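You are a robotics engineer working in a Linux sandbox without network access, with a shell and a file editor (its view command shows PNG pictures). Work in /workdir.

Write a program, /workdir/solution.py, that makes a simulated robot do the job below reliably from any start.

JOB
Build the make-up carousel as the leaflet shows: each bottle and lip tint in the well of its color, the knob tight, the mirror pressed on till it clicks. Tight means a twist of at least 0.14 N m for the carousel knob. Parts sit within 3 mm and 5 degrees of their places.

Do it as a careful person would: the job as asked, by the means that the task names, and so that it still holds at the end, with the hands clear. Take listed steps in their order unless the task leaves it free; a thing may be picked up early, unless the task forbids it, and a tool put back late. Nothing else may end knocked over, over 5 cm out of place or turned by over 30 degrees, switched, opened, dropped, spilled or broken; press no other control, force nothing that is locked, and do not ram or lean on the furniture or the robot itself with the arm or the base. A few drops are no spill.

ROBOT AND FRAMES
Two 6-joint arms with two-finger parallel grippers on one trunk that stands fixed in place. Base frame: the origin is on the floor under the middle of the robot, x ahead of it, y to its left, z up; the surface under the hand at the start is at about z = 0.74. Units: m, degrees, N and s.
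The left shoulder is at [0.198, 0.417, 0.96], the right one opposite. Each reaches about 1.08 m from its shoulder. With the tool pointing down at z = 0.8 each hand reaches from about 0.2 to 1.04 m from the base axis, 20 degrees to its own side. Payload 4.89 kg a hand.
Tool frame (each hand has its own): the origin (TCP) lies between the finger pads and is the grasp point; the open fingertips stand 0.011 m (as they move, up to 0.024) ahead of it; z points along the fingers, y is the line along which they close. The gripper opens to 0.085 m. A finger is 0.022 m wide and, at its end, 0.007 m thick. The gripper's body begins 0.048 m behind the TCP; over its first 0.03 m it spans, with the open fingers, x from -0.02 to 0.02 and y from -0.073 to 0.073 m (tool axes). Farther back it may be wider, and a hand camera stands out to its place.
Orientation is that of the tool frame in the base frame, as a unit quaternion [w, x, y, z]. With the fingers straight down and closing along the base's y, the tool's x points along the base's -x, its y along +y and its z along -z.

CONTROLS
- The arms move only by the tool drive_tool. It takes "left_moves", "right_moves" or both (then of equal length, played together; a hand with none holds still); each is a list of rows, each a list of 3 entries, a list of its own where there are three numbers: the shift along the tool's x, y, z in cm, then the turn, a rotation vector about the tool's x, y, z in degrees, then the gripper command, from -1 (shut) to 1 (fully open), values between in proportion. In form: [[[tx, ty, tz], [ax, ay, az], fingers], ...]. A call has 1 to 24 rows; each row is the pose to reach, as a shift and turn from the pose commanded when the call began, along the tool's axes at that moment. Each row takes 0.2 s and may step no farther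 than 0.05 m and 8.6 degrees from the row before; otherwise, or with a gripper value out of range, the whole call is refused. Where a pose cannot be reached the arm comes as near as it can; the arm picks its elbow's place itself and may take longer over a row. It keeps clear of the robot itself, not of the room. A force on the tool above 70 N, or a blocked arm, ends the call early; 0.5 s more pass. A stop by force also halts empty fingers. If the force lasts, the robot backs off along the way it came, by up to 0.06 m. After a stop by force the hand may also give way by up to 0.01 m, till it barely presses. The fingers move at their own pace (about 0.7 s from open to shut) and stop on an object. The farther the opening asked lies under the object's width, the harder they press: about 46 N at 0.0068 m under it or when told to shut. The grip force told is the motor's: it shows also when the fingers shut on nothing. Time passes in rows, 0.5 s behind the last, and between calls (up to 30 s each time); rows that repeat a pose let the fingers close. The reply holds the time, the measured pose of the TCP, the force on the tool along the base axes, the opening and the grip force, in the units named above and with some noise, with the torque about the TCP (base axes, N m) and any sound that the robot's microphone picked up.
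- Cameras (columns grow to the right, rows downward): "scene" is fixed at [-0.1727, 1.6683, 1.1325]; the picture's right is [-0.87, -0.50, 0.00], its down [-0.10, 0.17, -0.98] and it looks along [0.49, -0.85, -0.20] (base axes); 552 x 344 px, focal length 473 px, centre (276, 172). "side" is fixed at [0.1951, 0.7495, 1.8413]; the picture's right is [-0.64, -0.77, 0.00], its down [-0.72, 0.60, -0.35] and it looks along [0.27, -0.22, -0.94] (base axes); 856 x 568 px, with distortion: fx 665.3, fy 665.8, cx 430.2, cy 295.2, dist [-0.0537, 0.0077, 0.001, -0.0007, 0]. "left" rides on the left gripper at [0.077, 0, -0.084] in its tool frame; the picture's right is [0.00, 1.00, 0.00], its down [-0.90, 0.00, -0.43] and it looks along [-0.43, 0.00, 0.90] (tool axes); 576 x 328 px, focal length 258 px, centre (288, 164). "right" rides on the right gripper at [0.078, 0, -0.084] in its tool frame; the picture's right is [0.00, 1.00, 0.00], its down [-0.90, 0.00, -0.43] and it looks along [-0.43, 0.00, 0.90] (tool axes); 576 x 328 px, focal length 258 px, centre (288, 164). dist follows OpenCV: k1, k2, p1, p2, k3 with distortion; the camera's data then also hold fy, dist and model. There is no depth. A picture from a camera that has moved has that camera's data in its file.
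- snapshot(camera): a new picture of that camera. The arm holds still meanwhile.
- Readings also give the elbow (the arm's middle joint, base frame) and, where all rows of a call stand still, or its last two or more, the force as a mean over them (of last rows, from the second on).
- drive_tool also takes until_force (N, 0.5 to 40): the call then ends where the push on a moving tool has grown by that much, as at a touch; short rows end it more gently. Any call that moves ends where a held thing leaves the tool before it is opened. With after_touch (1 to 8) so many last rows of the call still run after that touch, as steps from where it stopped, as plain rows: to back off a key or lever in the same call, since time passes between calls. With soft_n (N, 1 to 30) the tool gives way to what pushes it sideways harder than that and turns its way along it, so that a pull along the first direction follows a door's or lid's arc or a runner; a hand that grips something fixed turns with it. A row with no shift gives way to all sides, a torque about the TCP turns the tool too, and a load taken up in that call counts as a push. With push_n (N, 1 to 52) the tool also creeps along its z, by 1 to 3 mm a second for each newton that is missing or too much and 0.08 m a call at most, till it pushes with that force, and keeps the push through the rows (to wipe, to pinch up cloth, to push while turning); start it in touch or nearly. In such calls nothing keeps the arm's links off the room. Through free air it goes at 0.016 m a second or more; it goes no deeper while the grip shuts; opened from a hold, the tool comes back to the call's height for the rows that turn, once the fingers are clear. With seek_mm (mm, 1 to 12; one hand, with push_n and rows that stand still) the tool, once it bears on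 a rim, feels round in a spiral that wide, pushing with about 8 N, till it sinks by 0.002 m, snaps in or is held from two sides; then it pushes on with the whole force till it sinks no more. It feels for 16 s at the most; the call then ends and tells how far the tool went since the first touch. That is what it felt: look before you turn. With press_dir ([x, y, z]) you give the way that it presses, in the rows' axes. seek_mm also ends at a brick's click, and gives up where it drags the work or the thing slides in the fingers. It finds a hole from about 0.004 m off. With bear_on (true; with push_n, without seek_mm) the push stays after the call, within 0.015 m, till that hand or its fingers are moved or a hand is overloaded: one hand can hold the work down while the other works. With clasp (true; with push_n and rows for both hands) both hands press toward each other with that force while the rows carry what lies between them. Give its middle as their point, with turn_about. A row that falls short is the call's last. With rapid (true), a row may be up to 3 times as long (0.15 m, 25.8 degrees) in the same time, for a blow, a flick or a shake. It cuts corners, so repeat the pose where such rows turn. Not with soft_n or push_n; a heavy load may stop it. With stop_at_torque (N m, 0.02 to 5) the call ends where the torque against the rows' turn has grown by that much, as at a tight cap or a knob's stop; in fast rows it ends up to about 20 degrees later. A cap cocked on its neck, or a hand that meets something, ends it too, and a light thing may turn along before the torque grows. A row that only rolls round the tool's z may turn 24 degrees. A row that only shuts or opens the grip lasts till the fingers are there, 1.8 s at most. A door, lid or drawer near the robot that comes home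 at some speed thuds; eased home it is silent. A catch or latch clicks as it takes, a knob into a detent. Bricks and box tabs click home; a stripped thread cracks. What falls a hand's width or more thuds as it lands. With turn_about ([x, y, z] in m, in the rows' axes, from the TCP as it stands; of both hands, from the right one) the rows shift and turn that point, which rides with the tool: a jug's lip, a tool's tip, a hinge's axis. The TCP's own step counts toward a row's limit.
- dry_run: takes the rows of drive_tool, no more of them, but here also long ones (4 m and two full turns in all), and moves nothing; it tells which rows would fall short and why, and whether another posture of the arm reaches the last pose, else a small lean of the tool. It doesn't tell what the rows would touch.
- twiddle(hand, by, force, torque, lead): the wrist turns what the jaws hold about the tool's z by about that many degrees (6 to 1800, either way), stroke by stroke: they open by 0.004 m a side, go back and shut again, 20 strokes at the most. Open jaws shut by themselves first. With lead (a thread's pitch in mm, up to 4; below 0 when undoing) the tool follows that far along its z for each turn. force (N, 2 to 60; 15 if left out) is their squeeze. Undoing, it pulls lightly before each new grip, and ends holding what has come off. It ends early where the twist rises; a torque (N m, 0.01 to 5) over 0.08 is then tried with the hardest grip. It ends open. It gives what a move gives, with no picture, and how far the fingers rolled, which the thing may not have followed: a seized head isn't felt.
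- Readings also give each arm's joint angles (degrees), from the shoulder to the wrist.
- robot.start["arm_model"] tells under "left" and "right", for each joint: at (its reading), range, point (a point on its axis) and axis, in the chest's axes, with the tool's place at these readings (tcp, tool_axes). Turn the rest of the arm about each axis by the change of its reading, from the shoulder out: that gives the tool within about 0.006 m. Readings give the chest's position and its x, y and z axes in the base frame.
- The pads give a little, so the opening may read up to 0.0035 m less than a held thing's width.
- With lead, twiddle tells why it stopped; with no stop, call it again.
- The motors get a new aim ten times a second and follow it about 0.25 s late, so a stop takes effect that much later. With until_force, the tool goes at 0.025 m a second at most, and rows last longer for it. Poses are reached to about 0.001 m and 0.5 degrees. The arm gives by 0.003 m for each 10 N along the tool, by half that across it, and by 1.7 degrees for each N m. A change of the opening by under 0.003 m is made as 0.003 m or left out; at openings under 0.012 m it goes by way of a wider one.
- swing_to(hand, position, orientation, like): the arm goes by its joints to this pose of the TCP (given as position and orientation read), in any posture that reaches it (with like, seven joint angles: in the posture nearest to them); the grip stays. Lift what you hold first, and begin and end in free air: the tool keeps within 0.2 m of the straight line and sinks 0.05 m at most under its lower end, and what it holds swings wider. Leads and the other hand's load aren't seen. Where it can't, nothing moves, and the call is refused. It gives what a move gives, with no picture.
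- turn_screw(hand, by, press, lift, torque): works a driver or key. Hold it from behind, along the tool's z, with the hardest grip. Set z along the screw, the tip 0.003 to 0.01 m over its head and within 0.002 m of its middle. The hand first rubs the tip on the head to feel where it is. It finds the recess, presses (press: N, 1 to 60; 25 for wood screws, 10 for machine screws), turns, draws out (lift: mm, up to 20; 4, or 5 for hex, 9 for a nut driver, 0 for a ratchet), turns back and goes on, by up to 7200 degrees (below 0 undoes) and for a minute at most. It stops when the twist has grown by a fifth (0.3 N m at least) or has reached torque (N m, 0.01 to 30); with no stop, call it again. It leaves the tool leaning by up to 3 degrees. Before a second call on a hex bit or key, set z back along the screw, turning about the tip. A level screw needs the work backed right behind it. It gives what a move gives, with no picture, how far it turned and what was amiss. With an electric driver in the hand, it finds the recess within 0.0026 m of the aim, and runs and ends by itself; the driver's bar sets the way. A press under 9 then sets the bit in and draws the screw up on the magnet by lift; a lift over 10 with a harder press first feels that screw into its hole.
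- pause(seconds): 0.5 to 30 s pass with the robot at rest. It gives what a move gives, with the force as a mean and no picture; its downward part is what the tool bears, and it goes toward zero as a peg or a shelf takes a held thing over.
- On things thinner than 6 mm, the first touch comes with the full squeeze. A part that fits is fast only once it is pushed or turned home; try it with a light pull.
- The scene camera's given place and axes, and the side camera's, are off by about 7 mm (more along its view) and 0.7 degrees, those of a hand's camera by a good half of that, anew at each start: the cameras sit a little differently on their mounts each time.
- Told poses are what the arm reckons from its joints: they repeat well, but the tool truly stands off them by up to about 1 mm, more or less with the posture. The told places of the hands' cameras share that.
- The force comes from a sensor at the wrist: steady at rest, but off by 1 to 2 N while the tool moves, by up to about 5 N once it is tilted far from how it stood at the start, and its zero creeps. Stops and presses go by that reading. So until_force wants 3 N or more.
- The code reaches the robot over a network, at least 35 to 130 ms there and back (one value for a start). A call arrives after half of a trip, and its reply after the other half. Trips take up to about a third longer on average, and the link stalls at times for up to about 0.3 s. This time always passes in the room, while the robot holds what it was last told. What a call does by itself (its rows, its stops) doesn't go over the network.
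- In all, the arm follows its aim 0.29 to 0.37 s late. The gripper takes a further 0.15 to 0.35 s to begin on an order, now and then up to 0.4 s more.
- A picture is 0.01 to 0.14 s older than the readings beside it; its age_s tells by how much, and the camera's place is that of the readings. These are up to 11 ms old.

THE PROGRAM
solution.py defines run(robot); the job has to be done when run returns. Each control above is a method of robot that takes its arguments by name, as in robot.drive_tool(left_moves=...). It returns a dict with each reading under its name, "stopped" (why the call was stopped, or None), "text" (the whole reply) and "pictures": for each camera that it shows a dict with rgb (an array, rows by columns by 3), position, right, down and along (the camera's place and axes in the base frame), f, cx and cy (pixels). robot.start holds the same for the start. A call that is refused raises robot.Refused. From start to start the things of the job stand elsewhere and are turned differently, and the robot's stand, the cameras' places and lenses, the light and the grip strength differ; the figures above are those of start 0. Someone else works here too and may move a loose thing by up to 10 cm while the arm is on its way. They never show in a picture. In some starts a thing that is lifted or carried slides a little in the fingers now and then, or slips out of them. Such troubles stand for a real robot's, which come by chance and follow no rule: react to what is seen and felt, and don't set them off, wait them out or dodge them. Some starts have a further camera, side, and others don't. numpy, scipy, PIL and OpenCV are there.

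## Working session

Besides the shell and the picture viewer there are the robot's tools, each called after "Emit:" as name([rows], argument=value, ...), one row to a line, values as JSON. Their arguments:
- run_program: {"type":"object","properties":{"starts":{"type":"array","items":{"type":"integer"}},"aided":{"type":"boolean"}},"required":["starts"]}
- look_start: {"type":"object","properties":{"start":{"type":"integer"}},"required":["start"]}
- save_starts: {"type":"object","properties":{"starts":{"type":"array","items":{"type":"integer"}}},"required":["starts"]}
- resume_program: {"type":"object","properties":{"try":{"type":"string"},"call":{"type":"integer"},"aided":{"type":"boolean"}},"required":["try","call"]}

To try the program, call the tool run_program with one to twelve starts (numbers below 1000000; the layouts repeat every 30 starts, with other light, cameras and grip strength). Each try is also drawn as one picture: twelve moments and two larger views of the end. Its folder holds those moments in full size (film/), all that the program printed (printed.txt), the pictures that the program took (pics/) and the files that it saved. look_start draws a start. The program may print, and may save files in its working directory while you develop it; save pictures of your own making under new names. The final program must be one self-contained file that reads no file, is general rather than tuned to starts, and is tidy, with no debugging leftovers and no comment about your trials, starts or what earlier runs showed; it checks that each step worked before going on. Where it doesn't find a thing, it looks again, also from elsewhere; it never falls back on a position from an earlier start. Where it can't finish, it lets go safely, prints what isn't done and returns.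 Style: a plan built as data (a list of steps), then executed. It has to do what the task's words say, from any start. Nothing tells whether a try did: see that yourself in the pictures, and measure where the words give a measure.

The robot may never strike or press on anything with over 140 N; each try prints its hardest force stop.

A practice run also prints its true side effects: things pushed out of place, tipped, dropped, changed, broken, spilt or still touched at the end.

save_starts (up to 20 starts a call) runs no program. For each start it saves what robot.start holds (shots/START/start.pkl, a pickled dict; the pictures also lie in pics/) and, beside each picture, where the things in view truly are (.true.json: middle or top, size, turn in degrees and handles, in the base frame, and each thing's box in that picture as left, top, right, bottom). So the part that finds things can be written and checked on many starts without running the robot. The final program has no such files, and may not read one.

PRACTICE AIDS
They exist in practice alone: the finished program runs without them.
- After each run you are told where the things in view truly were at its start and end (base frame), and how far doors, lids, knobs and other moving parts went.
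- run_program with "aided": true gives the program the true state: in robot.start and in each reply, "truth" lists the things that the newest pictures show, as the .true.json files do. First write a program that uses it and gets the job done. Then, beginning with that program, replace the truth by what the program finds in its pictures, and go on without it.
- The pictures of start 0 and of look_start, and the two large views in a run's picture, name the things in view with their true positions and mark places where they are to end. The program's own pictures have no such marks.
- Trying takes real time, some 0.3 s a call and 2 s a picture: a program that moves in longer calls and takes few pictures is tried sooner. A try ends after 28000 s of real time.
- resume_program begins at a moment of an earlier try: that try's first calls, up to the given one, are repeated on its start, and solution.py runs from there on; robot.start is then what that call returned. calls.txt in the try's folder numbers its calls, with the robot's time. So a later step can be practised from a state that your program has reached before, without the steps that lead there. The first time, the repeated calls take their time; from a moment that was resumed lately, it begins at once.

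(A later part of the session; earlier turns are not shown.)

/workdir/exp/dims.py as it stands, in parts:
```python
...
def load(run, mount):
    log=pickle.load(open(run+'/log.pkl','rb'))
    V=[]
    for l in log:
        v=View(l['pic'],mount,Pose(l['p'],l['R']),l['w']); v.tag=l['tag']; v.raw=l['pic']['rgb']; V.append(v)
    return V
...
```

```bash
cd /workdir && cat src/a_geometry.py src/b_parts.py
```

```text
import itertools
from dataclasses import dataclass, field

import cv2
import numpy as np
from scipy import ndimage
from scipy.spatial.transform import Rotation

# ---------------------------------------------------------------------------
# Frames and solids
# ---------------------------------------------------------------------------

MM = 0.001
UP = np.array([0.0, 0.0, 1.0])


def unit(vector):
    vector = np.asarray(vector, float)
    return vector / (np.linalg.norm(vector, axis=-1, keepdims=True) + 1e-12)


def turn(x=0.0, y=0.0, z=0.0):
    """The rotation matrix of a rotation vector in degrees."""
    return cv2.Rodrigues(np.radians([float(x), float(y), float(z)]))[0]


def turn_of(matrix):
    """The rotation vector of a rotation matrix, in degrees."""
    return Rotation.from_matrix(matrix).as_rotvec(degrees=True)


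def turn_onto(source, target):
    """The shortest rotation that takes one direction to another."""
    return Rotation.align_vectors([target], [source])[0].as_matrix()


def angle_between(a, b):
    return float(np.degrees(np.arccos(np.clip(unit(a) @ unit(b), -1.0, 1.0))))


def bearing_of(vector):
    return float(np.degrees(np.arctan2(vector[1], vector[0])))


def toward(degrees):
    return np.array([np.cos(np.radians(degrees)), np.sin(np.radians(degrees)), 0.0])


def wrap(degrees, period=360.0):
    return (degrees + period / 2) % period - period / 2


def flat_distance(a, b):
    return float(np.hypot(a[0] - b[0], a[1] - b[1]))


class Pose:
    """A rigid frame: its origin p and its axes, the columns of R."""

    def __init__(self, p=(0.0, 0.0, 0.0), R=None):
        self.p = np.array(p, float)
        self.R = np.eye(3) if R is None else np.array(R, float)

    def __matmul__(self, other):
        if isinstance(other, Pose):
            return Pose(self.p + self.R @ other.p, self.R @ other.R)
        return np.asarray(other, float) @ self.R.T + self.p

    @property
    def inverse(self):
        return Pose(-self.R.T @ self.p, self.R.T)

    @property
    def axis(self):
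        return self.R[:, 2]

    @property
    def tilt(self):
        return angle_between(self.axis, UP)

    def moved(self, shift):
        return Pose(self.p + shift, self.R)

    def raised(self, height):
        return self.moved(UP * height)

    def turned(self, rotation, about):
        return Pose(about + rotation @ (self.p - about), rotation @ self.R)

    def blend(self, other, share):
        rotation = turn(*(turn_of(self.R.T @ other.R) * share))
        return Pose(self.p + (other.p - self.p) * share, self.R @ rotation)

    def gap(self, other):
        """Distance and angle to another frame."""
        return (float(np.linalg.norm(other.p - self.p)),
                float(np.linalg.norm(turn_of(self.R.T @ other.R))))


@dataclass
class Piece:
    """A cylinder about its z or a box, with its paint and the edges that show well."""
    pose: Pose
    half: np.ndarray
    round: bool
    paint: str = ""
    edges: str = ""


def cylinder(radius, low, high, paint="", edges="", at=(0.0, 0.0), axes=None):
    """A cylinder in millimetres; edges names its top rim, bottom rim and sides (t, b, s)."""
    frame = Pose(np.array([*at, 0.0][:3]) * MM, axes)
    return Piece(frame @ Pose([0, 0, (low + high) / 2 * MM]),
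                 np.array([radius, radius, (high - low) / 2]) * MM, True, paint, edges)


def box(xs, ys, zs, paint="", edges="", frame=None):
    """A box from three ranges in millimetres; edges names those along x, y and z."""
    spans = np.sort(np.array([xs, ys, zs], float)) * MM
    return Piece((frame or Pose()) @ Pose(spans.mean(1)), (spans[:, 1] - spans[:, 0]) / 2,
                 False, paint, edges)


class Solids:
    """Pieces, each in its place, laid out for ray casting and distance queries."""

    def __init__(self, *placed):
        poses = [pose @ piece.pose for pose, pieces in placed for piece in pieces]
        self.pieces = [piece for _, pieces in placed for piece in pieces]
        self.p = np.array([pose.p for pose in poses]).reshape(-1, 3)
        self.R = np.array([pose.R for pose in poses]).reshape(-1, 3, 3)
        self.half = np.array([piece.half for piece in self.pieces]).reshape(-1, 3)
        self.round = np.array([piece.round for piece in self.pieces], bool)

    def distance(self, points):
        """Signed distance of each point to the nearest piece."""
        local = np.abs((points[None] - self.p[:, None]) @ self.R)
        radial = np.hypot(local[self.round, :, 0], local[self.round, :, 1])
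        local[self.round, :, 0], local[self.round, :, 1] = radial, 0.0
        out = local - self.half[:, None]
        outside = np.sqrt((np.maximum(out, 0.0) ** 2).sum(2))
        return (outside + np.minimum(out.max(2), 0.0)).min(0, initial=np.inf)

    def cast(self, origin, rays, grow=0.0):
        """Where each ray first meets a piece, in lengths of the ray, and which piece."""
        if not self.pieces:
            return np.full(len(rays), np.inf), np.zeros(len(rays), int)
        half = np.maximum(self.half + grow, 1e-6)[:, None]
        start = (origin - self.p)[:, None] @ self.R
        way = rays[None] @ self.R + 1e-12
        ends = (-half - start) / way, (half - start) / way
        enter, leave = np.minimum(*ends), np.maximum(*ends)
        enter, leave = enter.max(2), leave.min(2)
        o, d = start[self.round, :, :2], way[self.round, :, :2]
        a, b = (d * d).sum(2), (o * d).sum(2)
        square = b * b - a * ((o * o).sum(2) - half[self.round, :, 0] ** 2)
        root = np.sqrt(np.maximum(square, 0.0))
        enter[self.round] = np.maximum(enter[self.round],
                                       np.where(square > 0, (-b - root) / a, np.inf))
        leave[self.round] = np.minimum(leave[self.round], (root - b) / a)
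        depth = np.where((enter < leave) & (enter > 0), enter, np.inf)
        return depth.min(0), depth.argmin(0)

    def lowest(self):
        drop = np.abs(self.R[:, 2]) * self.half
        across = np.where(self.round, np.hypot(drop[:, 0], drop[:, 1]), drop[:, 0] + drop[:, 1])
        return float((self.p[:, 2] - across - drop[:, 2]).min())


def surface_points(pieces, spacing):
    """Points that cover the surfaces of the pieces."""
    clouds = []
    for piece in pieces:
        ticks = [np.linspace(-h, h, int(np.ceil(2 * h / spacing)) + 1) for h in piece.half]
        grid = np.stack(np.meshgrid(*ticks), -1).reshape(-1, 3)
        grid = grid[(np.abs(grid) >= piece.half - 1e-9).any(1)]
        if piece.round:
            square = np.abs(grid[:, :2]).max(1, keepdims=True)
            grid[:, :2] = unit(grid[:, :2]) * square
        clouds.append(piece.pose @ grid)
    cloud = np.vstack(clouds)
    return cloud[np.unique(np.round(cloud / (0.6 * spacing)), axis=0, return_index=True)[1]]


# ---------------------------------------------------------------------------
# The parts of the kit. Each frame stands in the middle of the part's underside.
# ---------------------------------------------------------------------------

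BOTTLES = ("red", "teal", "yellow", "blue")
TINTS = ("pink", "orange", "purple", "brown")
TABLE_LEVEL, TRAY_THICKNESS = 0.740, 0.008
PLATE = 5.2
SLOT_RADIUS = 57.0
MIRROR_RADIUS, MIRROR_CENTRE = 24.4, 41.0
WELLS = {colour: toward(45 + 90 * i)[:2] * 63.5 for i, colour in enumerate(BOTTLES)}
WELLS |= {colour: toward(90 * i)[:2] * 38.0 for i, colour in enumerate(TINTS)}


def bore(radius, level, at=(0.0, 0.0), paint=""):
    """The rim of a hole in a top face."""
    return cylinder(radius, level, level + 0.02, paint, "t", at)


def slot_pieces(index):
    frame = Pose(R=turn(z=90 * index))
    return [box((35, 81), (side * 2.35, side * 5.35), (PLATE, 16.5), "cream", "x", frame)
            for side in (-1, 1)] + [
        box((start, start + 3), (-5.3, 5.3), (PLATE, 15), "cream", "", frame)
        for start in (25.5, 85.6)]


def well_pieces(colours, radius, top):
    return [cylinder(radius, PLATE, top, colour, "tbs", WELLS[colour]) for colour in colours]


@dataclass
class Shape:
    """A kind of part: its pieces, its height and whether its turn about its axis tells."""
    pieces: list
    height: float
    symmetry: float = 0.0
    cloud: np.ndarray = field(init=False)

    def __post_init__(self):
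        self.cloud = surface_points(self.pieces, 4 * MM)

    @property
    def middle(self):
        return UP * self.height / 2

    @property
    def radius(self):
        return float(np.hypot(self.cloud[:, 0], self.cloud[:, 1]).max())


SHAPES = {
    "foot": Shape([cylinder(70, 0, 17.4, "marble", "tb"), cylinder(4.7, 17.4, 148, "gold", "s"),
                   cylinder(3.9, 148, 160.3, "gold", "ts")], 0.1615),
    "bearing": Shape([cylinder(23.8, 0, 8.6, "steel", "tb"), bore(5.1, 8.6)], 0.009),
    "large tier": Shape([cylinder(91.5, 0, PLATE, "cream"), cylinder(12.6, PLATE, 33.6, "cream", "ts"),
                         bore(5.1, 33.6), *well_pieces(BOTTLES, 16.6, 15.0),
                         *[piece for i in range(4) for piece in slot_pieces(i)]], 0.034, 360),
    "divider": Shape([box((-28, 28), (-2, 2), (5, 45), "rose", "z"),
                      box((-23, 23), (-2, 2), (0, 50), "rose", "x")], 0.050, 180),
    "spacer": Shape([cylinder(12.7, 0, 45.9, "gold", "tbs"), bore(6.7, 45.9)], 0.046),
    "small tier": Shape([cylinder(53.5, 0, PLATE, "cream"), cylinder(12.8, PLATE, 37.7, "cream", "ts"),
                         bore(5.2, 37.7), *well_pieces(TINTS, 11.9, 16.0)], 0.038, 360),
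    "washer": Shape([cylinder(12.8, 0, 1.5, "black", "t"), bore(4.4, 1.5)], 0.002),
    "knob": Shape([cylinder(14.9, 0, 15.7, "gold", "tbs"), cylinder(12, 15.7, 19.2, "gold"),
                   cylinder(4.8, 19.2, 29.2, "gold", "ts")], 0.0295),
    "mirror": Shape([cylinder(9.4, 0, 13.3, "gold", "tbs"), cylinder(5, 13.3, 18, "gold"),
                     cylinder(MIRROR_RADIUS, -2.7, 2.7, "gold", "tb", (0, 0, MIRROR_CENTRE), turn(x=90))],
                    0.0655, 180),
    "cup": Shape([cylinder(12.3, 0, 6, "shade", "tb"), bore(9.6, 6)], 0.006),
}
SHAPES |= {f"{colour} bottle": Shape([cylinder(13.7, 1.5, 28, colour, "bs"), cylinder(11.5, 28, 33.6, colour),
                                      cylinder(7.85, 33.6, 61.3, "black", "tbs")], 0.062)
           for colour in BOTTLES}
SHAPES |= {f"{colour} tint": Shape([cylinder(8.5, 0, 22, "gold", "bs"), cylinder(9, 22, 65.4, colour, "tbs")], 0.066)
           for colour in TINTS}


@dataclass(eq=False)
class Thing:
    """A part as the program believes it to stand."""
    kind: str
    pose: Pose
    score: float = 0.0

    @property
    def shape(self):
        return SHAPES[self.kind]

    @property
    def placed(self):
        return self.pose, self.shape.pieces

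    @property
    def middle(self):
        return self.pose @ self.shape.middle
```

```bash
cd /workdir && cat src/c_gripper.py src/d_fit.py src/f_scene.py
```

```text
# ---------------------------------------------------------------------------
# The gripper's shape and the arm's kinematics
# ---------------------------------------------------------------------------

FULL_OPENING = 0.085
CAMERA_ON_TOOL = Pose([0.077, 0.0, -0.084],
                      np.array([[0, 1, 0], unit([-0.903, 0, -0.43]), unit([-0.43, 0, 0.903])]).T)


def tool_axes(heading, lean=0.0):
    """Fingers down, the camera looking toward heading; lean tips the fingers that way too."""
    return turn(z=heading) @ np.diag([-1.0, 1.0, -1.0]) @ turn(y=-lean)


def heading_of(axes):
    return bearing_of(axes[:, 1]) - 90.0


def tip_reach(opening):
    """How far the fingertips stand ahead of the TCP."""
    return float(np.sqrt(0.057 ** 2 - (opening / 2 - 0.0055) ** 2)) - 0.033


def link(start, end, width, thickness):
    """A bar between two points (y, z) of the plane in which the fingers move."""
    along = np.subtract(end, start)
    frame = Pose(np.array([0, *start]) * MM, turn(x=-np.degrees(np.arctan2(*along))))
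    return box((-width / 2, width / 2), (-thickness / 2, thickness / 2),
               (-3, np.linalg.norm(along) + 3), frame=frame)


def finger_pads(opening):
    face, tip = opening / 2 / MM, tip_reach(opening) / MM
    return [box((-11, 11), (side * face, side * (face + 7)), (tip - 37.5, tip))
            for side in (-1, 1)]


def gripper_pieces(opening):
    face, tip = opening / 2 / MM, tip_reach(opening) / MM
    elbow = 56 + 0.25 * face, -63 - 0.55 * face
    pieces = finger_pads(opening) + [
        box((-19, 19), (-30, 30), (-100, -48)),
        box((-14, 14), (-62, 62), (-100, -62)),
        cylinder(39, -290, -99),
        box((-54, -30), (-17, 17), (-122, -83)),
        box((-14, 14), (-14, 14), (-29, -2), frame=CAMERA_ON_TOOL),
        box((35, 75), (-7, 7), (-125, -101))]
    for side in (-1, 1):
        pieces += [
            box((-10, 10), (side * (face + 7), side * (face + 14)), (tip - 45, tip - 7)),
            box((-15, 15), (side * (face + 2), side * (face + 31)), (tip - 55, tip - 40)),
            link((side * elbow[0], elbow[1]), (side * (face + 25), tip - 47), 30, 14),
            link((side * 13.5, -78), (side * (face + 8), tip - 45), 38, 12)]
    return pieces


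class Kinematics:
    """Closed-form inverse kinematics of one arm, with its elbow up and its wrist outward."""
    UPPER_ARM, FOREARM, OFFSET, WRIST, TOOL = 0.425, 0.392, 0.134, 0.1, 0.242
    NEAREST = 0.29
    ELBOW_RANGE, WRIST_RANGE, ROLL_RANGE = (14.0, 156.0), (25.0, 155.0), 168.0

    def __init__(self, start, side):
        model = start["arm_model"][side]
        self.base = np.add(model["point"][0], start["chest position"])
        self.sense = model["axis"][0][2]

    def wrist_centre(self, pose):
        return pose.p - self.TOOL * pose.axis

    def solve(self, pose):
        """Six joint angles and the places of shoulder, elbow and wrist joints, or None."""
        wrist = self.wrist_centre(pose) - self.base
        radius = np.hypot(wrist[0], wrist[1])
        if radius < self.NEAREST:
            return None
        swing = bearing_of(wrist) - self.sense * np.degrees(np.arcsin(self.OFFSET / radius))
        out, left = toward(swing), toward(swing + 90)
        hinge = unit(np.cross(pose.axis, left))
        reach = wrist - self.WRIST * hinge
        x, z = reach @ out, reach[2]
        cosine = ((x * x + z * z - self.UPPER_ARM ** 2 - self.FOREARM ** 2)
                  / (2 * self.UPPER_ARM * self.FOREARM))
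        if abs(cosine) > 1:
            return None
        elbow = np.arccos(cosine)
        lift = np.arctan2(x, z) - np.arctan2(self.FOREARM * np.sin(elbow),
                                             self.UPPER_ARM + self.FOREARM * cosine)
        joints = np.degrees([
            self.sense * np.radians(swing), lift, elbow,
            lift + elbow - np.arctan2(-hinge[2], hinge @ out),
            np.arccos(self.sense * pose.axis @ left),
            self.sense * np.arctan2(pose.R[:, 1] @ hinge, -pose.R[:, 0] @ hinge)])
        if not (self.ELBOW_RANGE[0] < joints[2] < self.ELBOW_RANGE[1]
                and self.WRIST_RANGE[0] < joints[4] < self.WRIST_RANGE[1]
                and abs(joints[5]) < self.ROLL_RANGE and joints[3] < 260):
            return None
        bend = self.UPPER_ARM * (np.sin(lift) * out + np.cos(lift) * UP)
        beside = self.sense * self.OFFSET * left
        return joints, self.base + np.array([beside, bend + beside, bend, reach - beside,
                                             reach, wrist])


# ---------------------------------------------------------------------------
# Fitting a part's edges to pictures
# ---------------------------------------------------------------------------

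EDGE_CHANNELS = np.array([[0.30, 0.45, 0.15], [0.70, -0.70, 0.0], [-0.30, -0.30, 0.60]], np.float32)
FAINT_EDGE = 2.0


class View:
    """One picture of a hand camera; mount is that camera's correction, shared by its views."""

    def __init__(self, picture, mount, tool, opening):
        axes = np.array([picture["right"], picture["down"], picture["along"]]).T
        self.told = Pose(picture["position"], Rotation.from_matrix(axes).as_matrix())
        self.mount, self.tool = mount, tool
        self.gripper = (tool, gripper_pieces(opening))
        self.focal = picture["f"]
        self.centre = np.array([picture["cx"], picture["cy"]]) - 0.5
        self.rgb = cv2.GaussianBlur(np.asarray(picture["rgb"], np.float32), (0, 0), 0.7)
        self.channels = self.rgb @ EDGE_CHANNELS.T
        self.size = np.array(self.rgb.shape[1::-1])

    @property
    def camera(self):
        return self.told @ self.mount

    def project(self, points):
        local = self.camera.inverse @ points
        return self.centre + self.focal * local[..., :2] / np.maximum(local[..., 2:], 1e-4)

    def rays(self, pixels):
        plane = (np.asarray(pixels, float) - self.centre) / self.focal
        return np.concatenate([plane, np.ones_like(plane[..., :1])], -1) @ self.camera.R.T

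    def on_level(self, pixels, height):
        rays, origin = self.rays(pixels), self.camera.p
        return origin + rays * (height - origin[2]) / np.minimum(rays[..., 2:], -1e-3)

    def contains(self, pixels, border=4):
        return ((pixels > border) & (pixels < self.size - 1 - border)).all(-1)


def sample(image, pixels):
    """The image's values at fractional pixel positions."""
    flat = np.asarray(pixels, np.float32).reshape(-1, 2)
    grid = np.pad(flat, ((0, -len(flat) % 256 if len(flat) else 256), (0, 0))).reshape(-1, 256, 2)
    values = cv2.remap(image, grid, None, cv2.INTER_LINEAR, borderMode=cv2.BORDER_REPLICATE)
    channels = image.shape[2:]
    return values.reshape(-1, *channels)[:len(flat)].reshape(*np.shape(pixels)[:-1], *channels)


def piece_edges(piece, eye, spacing):
    """Points and directions along a piece's marked edges, in its own frame, seen from eye."""
    def line(start, end):
        count = max(2, int(np.linalg.norm(end - start) / spacing))
        shares = (np.arange(count)[:, None] + 0.5) / count
        return start + (end - start) * shares, np.tile(unit(end - start), (count, 1))

    if not piece.round:
        for index in [i for i, name in enumerate("xyz") if name in piece.edges]:
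            for signs in itertools.product((-1, 1), repeat=2):
                yield line(*(piece.half * np.insert(signs, index, end) for end in (-1, 1)))
        return
    radius, height = piece.half[0], piece.half[2]
    angles = np.linspace(0, 2 * np.pi, max(12, int(2 * np.pi * radius / spacing)), endpoint=False)
    ring = np.stack([np.cos(angles), np.sin(angles), 0 * angles], 1)
    for name, level in (("t", height), ("b", -height)):
        if name in piece.edges:
            yield ring * radius + UP * level, ring[:, [1, 0, 2]] * [-1, 1, 0]
    away = np.hypot(eye[0], eye[1])
    if "s" in piece.edges and away > 1.2 * radius:
        for side in (-1, 1):
            rim = toward(bearing_of(eye) + side * np.degrees(np.arccos(radius / away))) * radius
            yield line(rim - UP * height, rim + UP * height)


@dataclass
class Outline:
    """The edge points of a part that a view should show."""
    points: np.ndarray
    pixels: np.ndarray
    normals: np.ndarray
    share: float


def outline(view, pose, pieces, others=(), step=3.0):
    eye = view.camera.p
    spacing = step * np.linalg.norm(pose.p - eye) / view.focal
    points, directions = [], []
    for piece in pieces:
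        frame = pose @ piece.pose
        for where, along in piece_edges(piece, frame.inverse @ eye, spacing):
            points.append(frame @ where)
            directions.append(along @ frame.R.T)
    points, directions = np.vstack(points), np.vstack(directions)
    facing = Solids((pose, pieces)).cast(eye, points - eye, -0.12 * MM)[0] > 0.999
    points, directions = points[facing], directions[facing]
    pixels = view.project(points)
    along = view.project(points + directions * MM) - pixels
    free = Solids(view.gripper, *others).cast(eye, points - eye, 0.6 * MM)[0] > 0.985
    keep = view.contains(pixels) & free
    return Outline(points[keep], pixels[keep], unit(along[keep])[:, ::-1] * [1, -1],
                   keep.sum() / max(1, len(keep)))


def edge_strength(view, pixels, normals):
    """How sharply the picture changes across the normals, less what it changes along them."""
    def change(way):
        step = sample(view.channels, pixels + way) - sample(view.channels, pixels - way)
        return np.linalg.norm(step, axis=-1) / 1.4

    return np.maximum(change(0.7 * normals) - 0.5 * change(0.7 * normals[..., ::-1] * [1, -1]), 0)


def nearest_edges(view, edges, reach):
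    """For each outline point the offset to the picture's edge, and a weight for it."""
    offsets = np.arange(-reach - 0.5, reach + 0.75, 0.5)
    normals = edges.normals[:, None]
    strength = edge_strength(view, edges.pixels[:, None] + offsets[:, None] * normals, normals)
    before, here, after = strength[:, :-2], strength[:, 1:-1], strength[:, 2:]
    merit = np.where((here >= before) & (here > after) & (here > FAINT_EDGE),
                     np.sqrt(here) * np.exp(-(offsets[1:-1] / reach) ** 2), 0.0)
    best = np.arange(len(merit)), merit.argmax(1)
    bend = np.minimum(before[best] - 2 * here[best] + after[best], -1e-6)
    offset = offsets[1:-1][best[1]] + 0.25 * np.clip((before[best] - after[best]) / bend, -2, 2)
    return offset, np.where(merit[best] > 0, np.minimum(here[best] / 8.0, 1.0), 0.0)


def edge_equations(view, pose, edges, reach):
    """Offsets to the picture's edges, their weights, and how they change with part and camera."""
    offset, weight = nearest_edges(view, edges, reach)
    weight = weight / (1 + (offset / (0.35 * reach)) ** 2) ** 2
    camera = view.camera
    local = camera.inverse @ edges.points
    depth = local[:, 2:]
    slope = view.focal / depth * np.hstack(
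        [edges.normals, -(edges.normals * local[:, :2]).sum(1, keepdims=True) / depth])
    world, degree = slope @ camera.R.T, np.pi / 180
    by_part = np.hstack([world, np.cross(edges.points - pose.p, world) * degree])
    by_camera = -np.hstack([slope, np.cross(local, slope) * degree])
    return offset, weight, by_part, by_camera


# ---------------------------------------------------------------------------
# What the program knows of the table
# ---------------------------------------------------------------------------

class Scene:
    def __init__(self):
        self.tray = None
        self.tray_half = np.zeros(2)
        self.level = TABLE_LEVEL + TRAY_THICKNESS
        self.things = {}
        self.fixtures = []
        self.leaflet = np.zeros((0, 3))

    def past_tray_edge(self, points):
        """How far outside the tray's outline the points lie; below zero on the tray."""
        return (np.abs((self.tray.inverse @ points)[..., :2]) - self.tray_half).max(-1)

    def ground(self, points):
        return self.level - TRAY_THICKNESS * (self.past_tray_edge(points) > 0)

    def bodies(self, without=()):
        return [thing for thing in [*self.things.values(), *self.fixtures] if thing not in without]

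    def obstacles(self, without=()):
        return np.vstack([self.leaflet] + [thing.pose @ thing.shape.cloud for thing in self.bodies(without)])


def clearance(solids, frame, obstacles, within=0.03):
    """The least distance from solids, given in a frame, to obstacle points."""
    local = frame.inverse @ obstacles
    extent = (np.abs(solids.R) @ solids.half[..., None])[..., 0] + within
    low, high = solids.p - extent, solids.p + extent
    local = local[((local > low.min(0)) & (local < high.max(0))).all(1)]
    near = ((local > low[:, None]) & (local < high[:, None])).all(2).any(0)
    return float(solids.distance(local[near]).min(initial=within))
```

```bash
cd /workdir && cat src/g_hand.py src/h_survey.py exp/e4.py
```

```text
# ---------------------------------------------------------------------------
# Moving a hand
# ---------------------------------------------------------------------------

ROW_SHIFT, ROW_TURN, MAX_ROWS = 0.04, 8.0, 24


class Setback(Exception):
    """An attempt that went wrong; the step may be tried again."""


def straight(start, goal, step=ROW_SHIFT):
    distance, angle = start.gap(goal)
    count = max(1, int(np.ceil(max(distance / step, angle / ROW_TURN))))
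    return [start.blend(goal, (k + 1) / count) for k in range(count)]


def through(poses, step=ROW_SHIFT):
    """Rows along straight lines from the first pose through all the others."""
    return [row for a, b in itertools.pairwise(poses) if max(a.gap(b)) > 1e-6
            for row in straight(a, b, step)] or [poses[-1]]


class Hand:
    def __init__(self, robot, side, scene):
        self.robot, self.side, self.scene = robot, side, scene
        self.arm = Kinematics(robot.start, side)
        self.mount = Pose()
        self.calibrated = False
        self.asked = FULL_OPENING
        self.load, self.grip = None, None
        self.read(robot.start)

    def read(self, reply):
        w, x, y, z = reply[f"{self.side}_orientation"]
        self.pose = Pose(reply[f"{self.side}_position"], Rotation.from_quat([x, y, z, w]).as_matrix())
        self.opening = reply[f"{self.side}_width"]
        self.force = np.array(reply[f"{self.side}_contact_force"])
        self.torque = np.array(reply[f"{self.side}_ft_torque"])
        if self.load:
            self.load.pose = self.pose @ self.grip
        return reply

    def rows(self, path):
        jaws = float(np.clip(2 * self.asked / FULL_OPENING - 1, -1, 1))
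        steps = [self.pose.inverse @ pose for pose in path]
        return {f"{self.side}_moves": [[(step.p * 100).tolist(), turn_of(step.R).tolist(), jaws] for step in steps]}

    def drive(self, path, **options):
        """Plays the poses as rows and returns the last reply, which tells of any stop."""
        for first in range(0, len(path), MAX_ROWS - 2):
            rows = path[first:first + MAX_ROWS - 2]
            if first:
                rows = straight(self.pose, rows[0], 0.048)[:-1] + rows
            reply = self.read(self.robot.drive_tool(**self.rows(rows), **options))
            if reply["stopped"]:
                break
        return reply

    def move(self, *goals, step=ROW_SHIFT):
        """Straight lines through free air."""
        self.follow(through([self.pose, *goals], step))

    def follow(self, path):
        reply = self.drive(path + path[-1:])
        distance, angle = self.pose.gap(path[-1])
        if reply["stopped"] or distance > 0.006 or angle > 2.5:
            raise Setback(f"the {self.side} arm fell short: {reply['stopped'] or 'out of reach'}")

    def jaws(self, opening):
        self.asked = opening
        self.drive([self.pose])

    def look(self):
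        picture = self.robot.snapshot(camera=self.side)["pictures"][self.side]
        return View(picture, self.mount, self.pose, self.opening)

    def solids(self, opening=None):
        """The gripper and its load in the tool frame."""
        load = [(self.grip, self.load.shape.pieces)] if self.load else []
        return Solids((Pose(), gripper_pieces(self.opening if opening is None else opening)), *load)

    def is_free(self, pose, solids, obstacles, margin):
        """Whether the arm reaches the pose with the hand that far from everything."""
        solution = self.arm.solve(pose)
        if solution is None or solution[1][3:, 2].min() < self.scene.level + 0.07:
            return False
        leaflet = self.scene.leaflet
        if len(leaflet) and np.linalg.norm(leaflet[::7, None] - solution[1][3:], axis=2).min() < 0.08:
            return False
        return clearance(solids, pose, obstacles) >= margin

    def swing(self, start, goal):
        """Rows that swing the wrist round the arm's base and roll the tool within its range."""
        ends = []
        for pose in (start, goal):
            wrist = self.arm.wrist_centre(pose) - self.arm.base
            radius, swing, heading = np.hypot(wrist[0], wrist[1]), bearing_of(wrist), heading_of(pose.R)
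            middle = swing - self.arm.sense * np.degrees(np.arcsin(min(1, self.arm.OFFSET / radius)))
            ends.append([radius, swing, middle + wrap(heading - middle), pose.p[2]])
        ends = np.array(ends)
        tilts = [Pose(R=turn(z=-end[2]) @ pose.R) for end, pose in zip(ends, (start, goal))]
        poses = []
        for share in np.linspace(0, 1, 61):
            radius, swing, heading, height = ends[0] + (ends[1] - ends[0]) * share
            axes = turn(z=heading) @ tilts[0].blend(tilts[1], share).R
            point = self.arm.base + toward(swing) * radius + self.arm.TOOL * axes[:, 2]
            poses.append(Pose([point[0], point[1], height], axes))
        rows = [start]
        for pose, after in itertools.pairwise(poses):
            distance, angle = rows[-1].gap(after)
            if distance > ROW_SHIFT or angle > ROW_TURN:
                rows.append(pose)
        return rows[1:] + [goal]

    def within_reach(self, pose):
        """The pose, drawn in toward the base as far as the arm needs."""
        inward = -toward(bearing_of(self.arm.wrist_centre(pose) - self.arm.base))
        for pull in np.arange(0.0, 0.2, 0.01):
            if self.arm.solve(pose.moved(inward * pull)):
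                return pose.moved(inward * pull)
        return pose

    def route(self, goal, margin=0.012):
        """The lowest free way to the goal: up, across and down. None if there is none."""
        solids, obstacles = self.solids(), self.scene.obstacles([self.load])
        room = [min(margin, clearance(solids, end, obstacles) - MM) for end in (self.pose, goal)]
        lowest = min(self.pose.p[2], goal.p[2])
        for height in lowest + np.arange(0.0, 0.42, 0.03):
            a, b = (self.within_reach(end.raised(max(0.0, height - end.p[2]))) for end in (self.pose, goal))
            across = self.swing(a, b)
            fine = through([a, *across], 0.02)
            if all(self.is_free(pose, solids, obstacles, min(margin, min(
                    free + 0.3 * pose.gap(end)[0] for free, end in zip(room, (self.pose, goal)))))
                   and self.above_tray(pose) for pose in fine[len(fine) // 2:] + fine[:len(fine) // 2]):
                if all(clearance(solids, pose, obstacles) >= min(free, 0.004)
                       for ends, free in zip(([self.pose, a], [b, goal]), room)
                       for pose in through(ends, 0.015)):
                    return through([self.pose, a, *across, goal])
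        return None

    def above_tray(self, pose):
        load = [(pose @ self.grip, self.load.shape.pieces)] if self.load else []
        return Solids((pose, gripper_pieces(self.opening)), *load).lowest() > self.scene.level + 0.006

    def reaches(self, path):
        """Asks the robot whether its own body is in the way."""
        picks = np.unique(np.linspace(0, len(path) - 1, 12).round().astype(int))
        try:
            reply = self.robot.dry_run(**self.rows([path[i] for i in picks]))
        except self.robot.Refused:
            return True
        return "fall short" not in reply["text"]

    def travel(self, goal):
        path = self.route(goal)
        if path is None or not self.reaches(path):
            return False
        self.follow(path)
        return True

    def rest_pose(self):
        outward = -self.arm.sense
        point = self.arm.base + toward(35 * outward) * 0.44 + UP * 0.12
        return Pose(point, tool_axes(45 * outward))

    def camera_pose(self, target, distance, heading, lean):
        axes = tool_axes(heading, lean)
        return Pose(target - axes @ (CAMERA_ON_TOOL @ (UP * distance)), axes)


TRAY_HUE = np.array([0.10, 0.22])


def hue_of(rgb):
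    """The logarithms of red and of blue against green."""
    logs = np.log(np.asarray(rgb, np.float32) + 6.0)
    return logs[..., [0, 2]] - logs[..., 1:2]


def level_grid(frame, half, pitch):
    xs, ys = (np.arange(-h, h + pitch / 2, pitch) for h in half)
    return frame @ np.stack(np.meshgrid(xs, ys, 0.0), -1)[:, :, 0]


def open_mask(view):
    """The pixels that the hand's own fingers leave free."""
    pixels = np.stack(np.meshgrid(*(np.arange(2, n, 4) for n in view.size)), -1)
    depth = Solids(view.gripper).cast(view.camera.p, view.rays(pixels.reshape(-1, 2)), 2 * MM)[0]
    free = np.isinf(depth).reshape(pixels.shape[:2]).astype(np.uint8)
    return cv2.resize(cv2.erode(free, None), tuple(view.size), interpolation=cv2.INTER_NEAREST).astype(np.float32)


def find_tray(views, level):
    """The tray's frame (y away from the robot) and half sizes, and whether all of it was seen."""
    pitch = 0.004
    grid = level_grid(Pose([0.7, 0.0, level]), (0.7, 1.2), pitch)
    seen, purple = np.zeros((2, *grid.shape[:2]), bool)
    for view in views:
        pixels = view.project(grid)
        shown = view.contains(pixels) & (sample(open_mask(view), pixels) > 0.99)
        hue = sample(hue_of(view.rgb), pixels)
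        purple |= shown & (np.linalg.norm(hue - TRAY_HUE, axis=-1) < 0.11) & (hue[..., 1] > 0.1) & (hue[..., 0] > 0.01)
        seen |= shown
    labels, count = ndimage.label(ndimage.binary_opening(purple, iterations=2))
    sizes = np.bincount(labels.ravel())[1:]
    if not count or sizes.max() * pitch ** 2 < 0.01:
        return None
    region = labels == sizes.argmax() + 1
    centre, size, angle = cv2.minAreaRect(grid[region][:, :2].astype(np.float32))
    if size[0] < size[1]:
        size, angle = size[::-1], angle + 90
    if toward(angle + 90)[:2] @ centre < 0:
        angle += 180
    tray, half = Pose([*centre, level], turn(z=angle)), np.array(size) / 2 + 0.007
    around = (np.abs((tray.inverse @ grid)[..., :2]) < half + 0.02).all(-1)
    return tray, half, seen[around].mean() > 0.97


import pickle, time
LOG=[]
_look=Hand.look
def look(self,tag=''):
    rep=self.robot.snapshot(camera=self.side); pic=rep['pictures'][self.side]
    LOG.append(dict(tag=tag,cam=self.side,pic=dict(pic),p=self.pose.p,R=self.pose.R,w=self.opening,truth=rep.get('truth')))
    return View(pic,self.mount,self.pose,self.opening)
Hand.look=look
def view(hand,target,distance,heading,lean,tag,spread=1.0):
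    sol=hand.solids(); obs=hand.scene.obstacles()
    opts=sorted(itertools.product(range(-90,91,15),range(-30,46,5)),key=lambda o:abs(o[0])*0.3+abs(o[1]-lean))
    for dh,l in opts:
        g=hand.camera_pose(target,distance,heading+dh,l)
        if hand.is_free(g,sol,obs,0.02) and hand.travel(g):
            print(tag,hand.side,dh,l,end='; '); return hand.look(tag)
    print('no view',tag)
def run(robot):
    sc=Scene(); L,R=Hand(robot,'left',sc),Hand(robot,'right',sc)
    assert R.travel(R.rest_pose()); L.read(robot.pause(seconds=0.5))
    V=[view(L,np.array([0.55,y,sc.level]),0.56,0,-20,'wide') for y in (0.45,0.0)]
    tray,half,whole=find_tray(V,sc.level); print(tray.p.round(3),bearing_of(tray.R[:,0]),half,whole)
    if not whole:
        V+=[view(L,tray@np.array([x,0,0]),0.56,bearing_of(tray.R[:,1]),-20,'wide') for x in (0.2,-0.2)]
        tray,half,whole=find_tray(V,sc.level); print(tray.p.round(3),bearing_of(tray.R[:,0]),half,whole)
    sc.tray,sc.tray_half=tray,half
    sc.leaflet=np.array([tray@np.array([x,half[1]+0.02+0.4*z,z]) for x in np.arange(-.3,.3,.01) for z in np.arange(0,.3,.01)])
    for t in robot.start['truth']:
        if 'foot' in t['name']: sc.things['foot']=Thing('foot',Pose([*t['centre'][:2],0.748]))
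        if 'small' in t['name']: small=np.array(t['centre'])
    h=bearing_of(tray.R[:,1])
    for x in (0.33,0.11,-0.11,-0.33): view(L,tray@np.array([x,-0.02,0]),0.35,h,-20,'survey')
    for x in (-0.22,0.0,0.22,0.4): view(L,tray@np.array([x,-0.06,0]),0.33,h,0,'survey2')
    h0=bearing_of(small-L.arm.base)
    for dh,l,d in ((0,-20,0.2),(0,25,0.19),(70,15,0.2),(-70,15,0.2),(-100,-10,0.22)): view(L,small,d,h0+dh,l,'calib')
    L.travel(L.rest_pose())
    pickle.dump(LOG,open('log.pkl','wb'))
```

View /workdir/start0/pics/000_side.png

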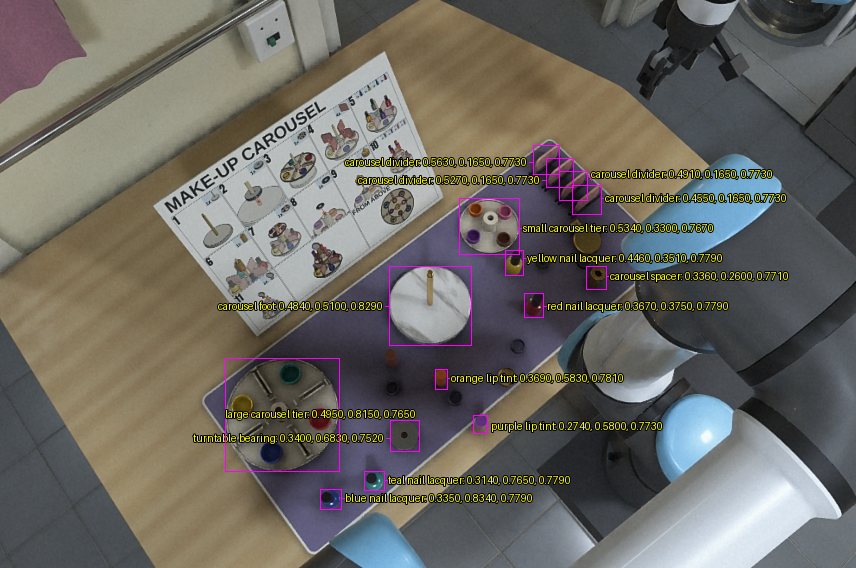

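```bash
cd /workdir && cat exp/show.py exp/dims.py exp/t1.py; cat shots/0/pics/*scene*.true.json | head -c 1500; ls shots/0 shots/0/pics; cat runs/007_start8/printed.txt
```

```text
import pickle, sys, cv2, numpy as np
def sheet(ims, cols, out, scale=1.0):
    h=max(i.shape[0] for i in ims); w=max(i.shape[1] for i in ims)
    ims=[cv2.copyMakeBorder(i,0,h-i.shape[0],0,w-i.shape[1],0) for i in ims]
    while len(ims)%cols: ims.append(np.zeros_like(ims[0]))
    s=np.vstack([np.hstack(ims[i:i+cols]) for i in range(0,len(ims),cols)])
    if scale!=1: s=cv2.resize(s,None,fx=scale,fy=scale,interpolation=cv2.INTER_CUBIC if scale>1 else cv2.INTER_AREA)
    cv2.imwrite(out,s)
if __name__=='__main__':
    log=pickle.load(open(sys.argv[1]+'/log.pkl','rb'))
    idx=eval(sys.argv[2]); cols=int(sys.argv[3]); sc=float(sys.argv[4])
    ims=[]
    for i in idx:
        im=log[i]['pic']['rgb'][:,:,::-1].copy()
        if len(sys.argv)>5:
            x0,y0,x1,y1=eval(sys.argv[5]); im=im[y0:y1,x0:x1].copy()
        im=cv2.resize(im,None,fx=sc,fy=sc,interpolation=cv2.INTER_CUBIC if sc>1 else cv2.INTER_AREA)
        cv2.putText(im,f"{i} {log[i]['tag']}",(3,14),0,0.5,(0,255,255),1); ims.append(im)
    sheet(ims,cols,'pics/s.png')
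import pickle,sys
for f in ('a_geometry','b_parts','c_gripper','d_fit'): exec(open(f'/workdir/src/{f}.py').read())
from show import sheet
def load(run, mount):
    log=pickle.load(open(run+'/log.pkl','rb'))
    V=[]
    for l in log:
        v=View(l['pic'],mount,Pose(l['p'],l['R']),l['w']); v.tag=l['tag']; v.raw=l['pic']['rgb']; V.append(v)
    return V
def crop(v,pose,pieces,half,S,centre=None,others=()):
    c=v.project(pose@np.array(centre if centre is not None else [0,0,0.02]))
    M=np.array([[S,0,(half-c[0])*S],[0,S,(half-c[1])*S]])
    im=cv2.warpAffine((255*(v.raw[:,:,::-1]/255.)**0.8).astype(np.uint8),M,(int(2*half*S),int(2*half*S)),flags=cv2.INTER_CUBIC)
    if pieces:
        e=outline(v,pose,pieces,others)
        for p in e.pixels@M[:,:2].T+M[:,2]: cv2.circle(im,(int(p[0]*16),int(p[1]*16)),14,(0,255,0),-1,cv2.LINE_AA,4)
    return im[::-1,::-1].copy()
def solve(items,mount,reaches=(6,4,3,2,1.5,1.5,1.5),free_mount=False,verbose=False):
    """items: list of dict(views,pose,make(dims)->pieces,dims,dof mask)"""
    for reach in reaches:
        n=6+sum(6+len(it['dims']) for it in items); H=np.zeros((n,n)); g=np.zeros(n); k=6; res=[]
        for it in items:
            nd=len(it['dims']); names=list(it['dims']); pcs=it['make'](**it['dims'])
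            for v in it['views']:
                for pi in range(len(pcs)):
                  for ed in pcs[pi].edges:
                    only=[Piece(p.pose,p.half,p.round,p.paint,ed if j==pi else '') for j,p in enumerate(pcs)]
                    try: e=outline(v,it['pose'],only,it.get('others',()))
                    except ValueError: continue
                    if len(e.points)<2: continue
                    off,w,bp,bc=edge_equations(v,it['pose'],e,reach)
                    J=np.zeros((len(off),n)); J[:,:6]=bc; J[:,k:k+6]=bp
                    loc=(it['pose']@pcs[pi].pose).inverse@e.points/np.maximum(pcs[pi].half,1e-9)
                    for di,nm in enumerate(names):
                        d2=dict(it['dims']); d2[nm]+=0.1; p2=it['make'](**d2)[pi]
                        J[:,k+6+di]=(((it['pose']@p2.pose)@(loc*p2.half)-e.points)*bp[:,:3]).sum(1)/0.1
                    H+=J.T@(J*w[:,None]); g+=J.T@(w*off); res+=list(off[w>0.2])
            H[range(k,k+6),range(k,k+6)]+=1/np.array(it.get('sig',[.01,.01,.01,1e-4,1e-4,10]))**2
            H[range(k+6,k+6+nd),range(k+6,k+6+nd)]+=1/1.0**2
            k+=6+nd
        H[range(6),range(6)]+=1/np.array([.004]*3+[.4]*3)**2 if free_mount else 1e14
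        x=np.linalg.solve(H,g); m=mount@Pose(x[:3],turn(*x[3:6])); mount.p,mount.R=m.p,m.R; k=6
        for it in items:
            it['pose']=Pose(it['pose'].p+x[k:k+3],turn(*x[k+3:k+6])@it['pose'].R)
            for di,nm in enumerate(it['dims']): it['dims'][nm]+=x[k+6+di]
            k+=6+len(it['dims'])
    print('rms',np.std(res).round(3),len(res),'mount',(mount.p*1000).round(2),turn_of(mount.R).round(3))
    for it in items: print(it['name'],it['pose'].p.round(4),'tilt %.1f yaw %.1f'%(it['pose'].tilt,bearing_of(it['pose'].R[:,0])),{k:round(float(v),2) for k,v in it['dims'].items()})
from dims import *
import json
def trayframe(s):
    T=json.load(open(f'shots/{s%30}/pics/000_scene.true.json'))['things']; div=[t for t in T if 'divider' in t['name']][0]
    a=div['yaw']; o=np.array(div['centre'])-0.345*toward(a)+0.029*toward(a+90); o[2]=0.748
    return Pose(o,turn(z=a))
if __name__=='__main__':
  ims=[]
  for s in range(30):
    d=pickle.load(open(f'shots/{s}/start.pkl','rb')); F=trayframe(s); out=[]
    for c in ('left','right'):
        v=View(d['pictures'][c],Pose(),Pose(d[c+'_position'],tool_axes(0)),0.085)
        g=np.stack(np.meshgrid(np.arange(-.38,.38,.004),np.arange(-.19,.09,.004)),-1); P=F@np.dstack([g,0*g[...,0]]); px=v.project(P)
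        ok=v.contains(px)&(px[...,1]<200)
        if ok.sum()<500: continue
        col=sample(v.rgb,px)[ok]+2; uv=np.log(col[:,[0,2]]/col[:,1:2]); m=np.median(uv,0); near=np.linalg.norm(uv-m,axis=1)<0.15
        out.append('%s uv %.2f %.2f sd %.3f %.3f G %s'%(c[0],*m,*uv[near].std(0),np.percentile(col[near,1],[5,50,95]).astype(int)))
    if s%2==0: print(s,out)
  for s in (1,17,2,20,25,24):
    d=pickle.load(open(f'shots/{s}/start.pkl','rb')); F=trayframe(s); p=d['pictures']['side']
    g=np.stack(np.meshgrid(np.arange(-.55,.6,.0015),np.arange(.3,-.3,-.0015)),-1); P=F@np.dstack([g,0*g[...,0]])
    R=np.array([p['right'],p['down'],p['along']]); px=cv2.projectPoints(((P-p['position'])@R.T).reshape(-1,3),np.zeros(3),np.zeros(3),np.array([[p['f'],0,p['cx']],[0,p['fy'],p['cy']],[0,0,1]]),p['dist'])[0].reshape(*g.shape)
    im=sample(p['rgb'][:,:,::-1].copy(),px).copy()
    for x in np.arange(-.5,.6,.1):
        for y in np.arange(-.2,.3,.1): cv2.circle(im,(int((x+.55)/.0015),int((.3-y)/.0015)),2,(0,255,0),-1)
    ims.append(im)
  sheet(ims,2,'pics/s.png')
{"time_s": 0.0, "things": [{"name": "carousel foot", "centre": [0.484, 0.51, 0.829], "size": [0.14, 0.14, 0.162], "yaw": -90.0, "tilt": 0, "foot_top_z": [0.748, 0.909], "box": [260, 166, 305, 227]}, {"name": "turntable bearing", "centre": [0.34, 0.683, 0.752], "size": [0.048, 0.048, 0.009], "yaw": 145.0, "tilt": 0, "foot_top_z": [0.748, 0.757], "box": [298, 240, 311, 249]}, {"name": "large carousel tier", "centre": [0.495, 0.815, 0.765], "size": [0.184, 0.184, 0.034], "yaw": 176.0, "tilt": 0, "foot_top_z": [0.748, 0.782], "box": [178, 235, 256, 266]}, {"name": "carousel divider", "centre": [0.455, 0.165, 0.773], "size": [0.056, 0.004, 0.05], "yaw": -90.0, "tilt": 0, "foot_top_z": [0.748, 0.798], "box": [336, 183, 343, 197]},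 {"name": "carousel divider", "centre": [0.491, 0.165, 0.773], "size": [0.056, 0.004, 0.05], "yaw": -90.0, "tilt": 0, "foot_top_z": [0.748, 0.798], "box": [326, 182, 334, 198]}, {"name": "carousel divider", "centre": [0.527, 0.165, 0.773], "size": [0.056, 0.004, 0.05], "yaw": -90.0, "tilt": 0, "foot_top_z": [0.748, 0.798], "box": [317, 181, 325, 193]}, {"name": "carousel divider", "centre": [0.563, 0.165, 0.773], "size": [0.056, 0.004, 0.05], "yaw": -90.0, "tilt": 0, "foot_top_z": [0.748, 0.798], "box": [308, 180, 316, 194]}, {"name": "red nail lacquer", "centre": [0.367, 0.375, 0.779], "size": [0.028, 0.028, 0.062], "yaw": -21.0, "tilt": 0, "foot_top_z": [0.748, 0.81], "box": [335, 195, 344, 216]}, {"name": "teal nail lacquer", "centre": [0.314, 0.765, 0.shots/0:
pics
start.pkl

shots/0/pics:
000_left.json
000_left.png
000_left.true.json
000_right.json
000_right.png
000_right.true.json
000_scene.json
000_scene.png
000_scene.true.json
000_side.json
000_side.png
000_side.true.json
wide left 0 -20; wide left 0 -20; [0.388 0.514 0.748] -90.00000000000001 [0.405      0.16300002] False
wide left 0 -20; wide left 0 -20; [0.388 0.514 0.748] -90.00000000000001 [0.40900001 0.16300002] True
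survey left 0 -20; survey left 0 -20; survey left 0 -20; survey left 0 -20; survey2 left 0 0; survey2 left 0 -10; survey2 left 0 -10; survey2 left 0 0; calib left 0 -20; calib left 0 25; calib left 0 15; calib left 0 15; calib left 0 -10; 
```

```bash
cd /workdir && python3 -c "
import pickle
for s in (8,15,25):
    L=pickle.load(open(f'runs/007_start{s}/log.pkl','rb')); print([l['tag'] for l in L])
" && python3 exp/show.py runs/007_start25 "range(4,12)" 2 1.2
```

```text
['wide', 'wide', 'wide', 'wide', 'survey', 'survey', 'survey', 'survey', 'survey2', 'survey2', 'survey2', 'survey2', 'calib', 'calib', 'calib', 'calib', 'calib']
['wide', 'wide', 'wide', 'wide', 'survey', 'survey', 'survey', 'survey', 'survey2', 'survey2', 'survey2', 'survey2', 'calib', 'calib', 'calib', 'calib', 'calib']
['wide', 'wide', 'survey', 'survey', 'survey', 'survey', 'survey2', 'survey2', 'survey2', 'survey2', 'calib', 'calib', 'calib', 'calib', 'calib']
```

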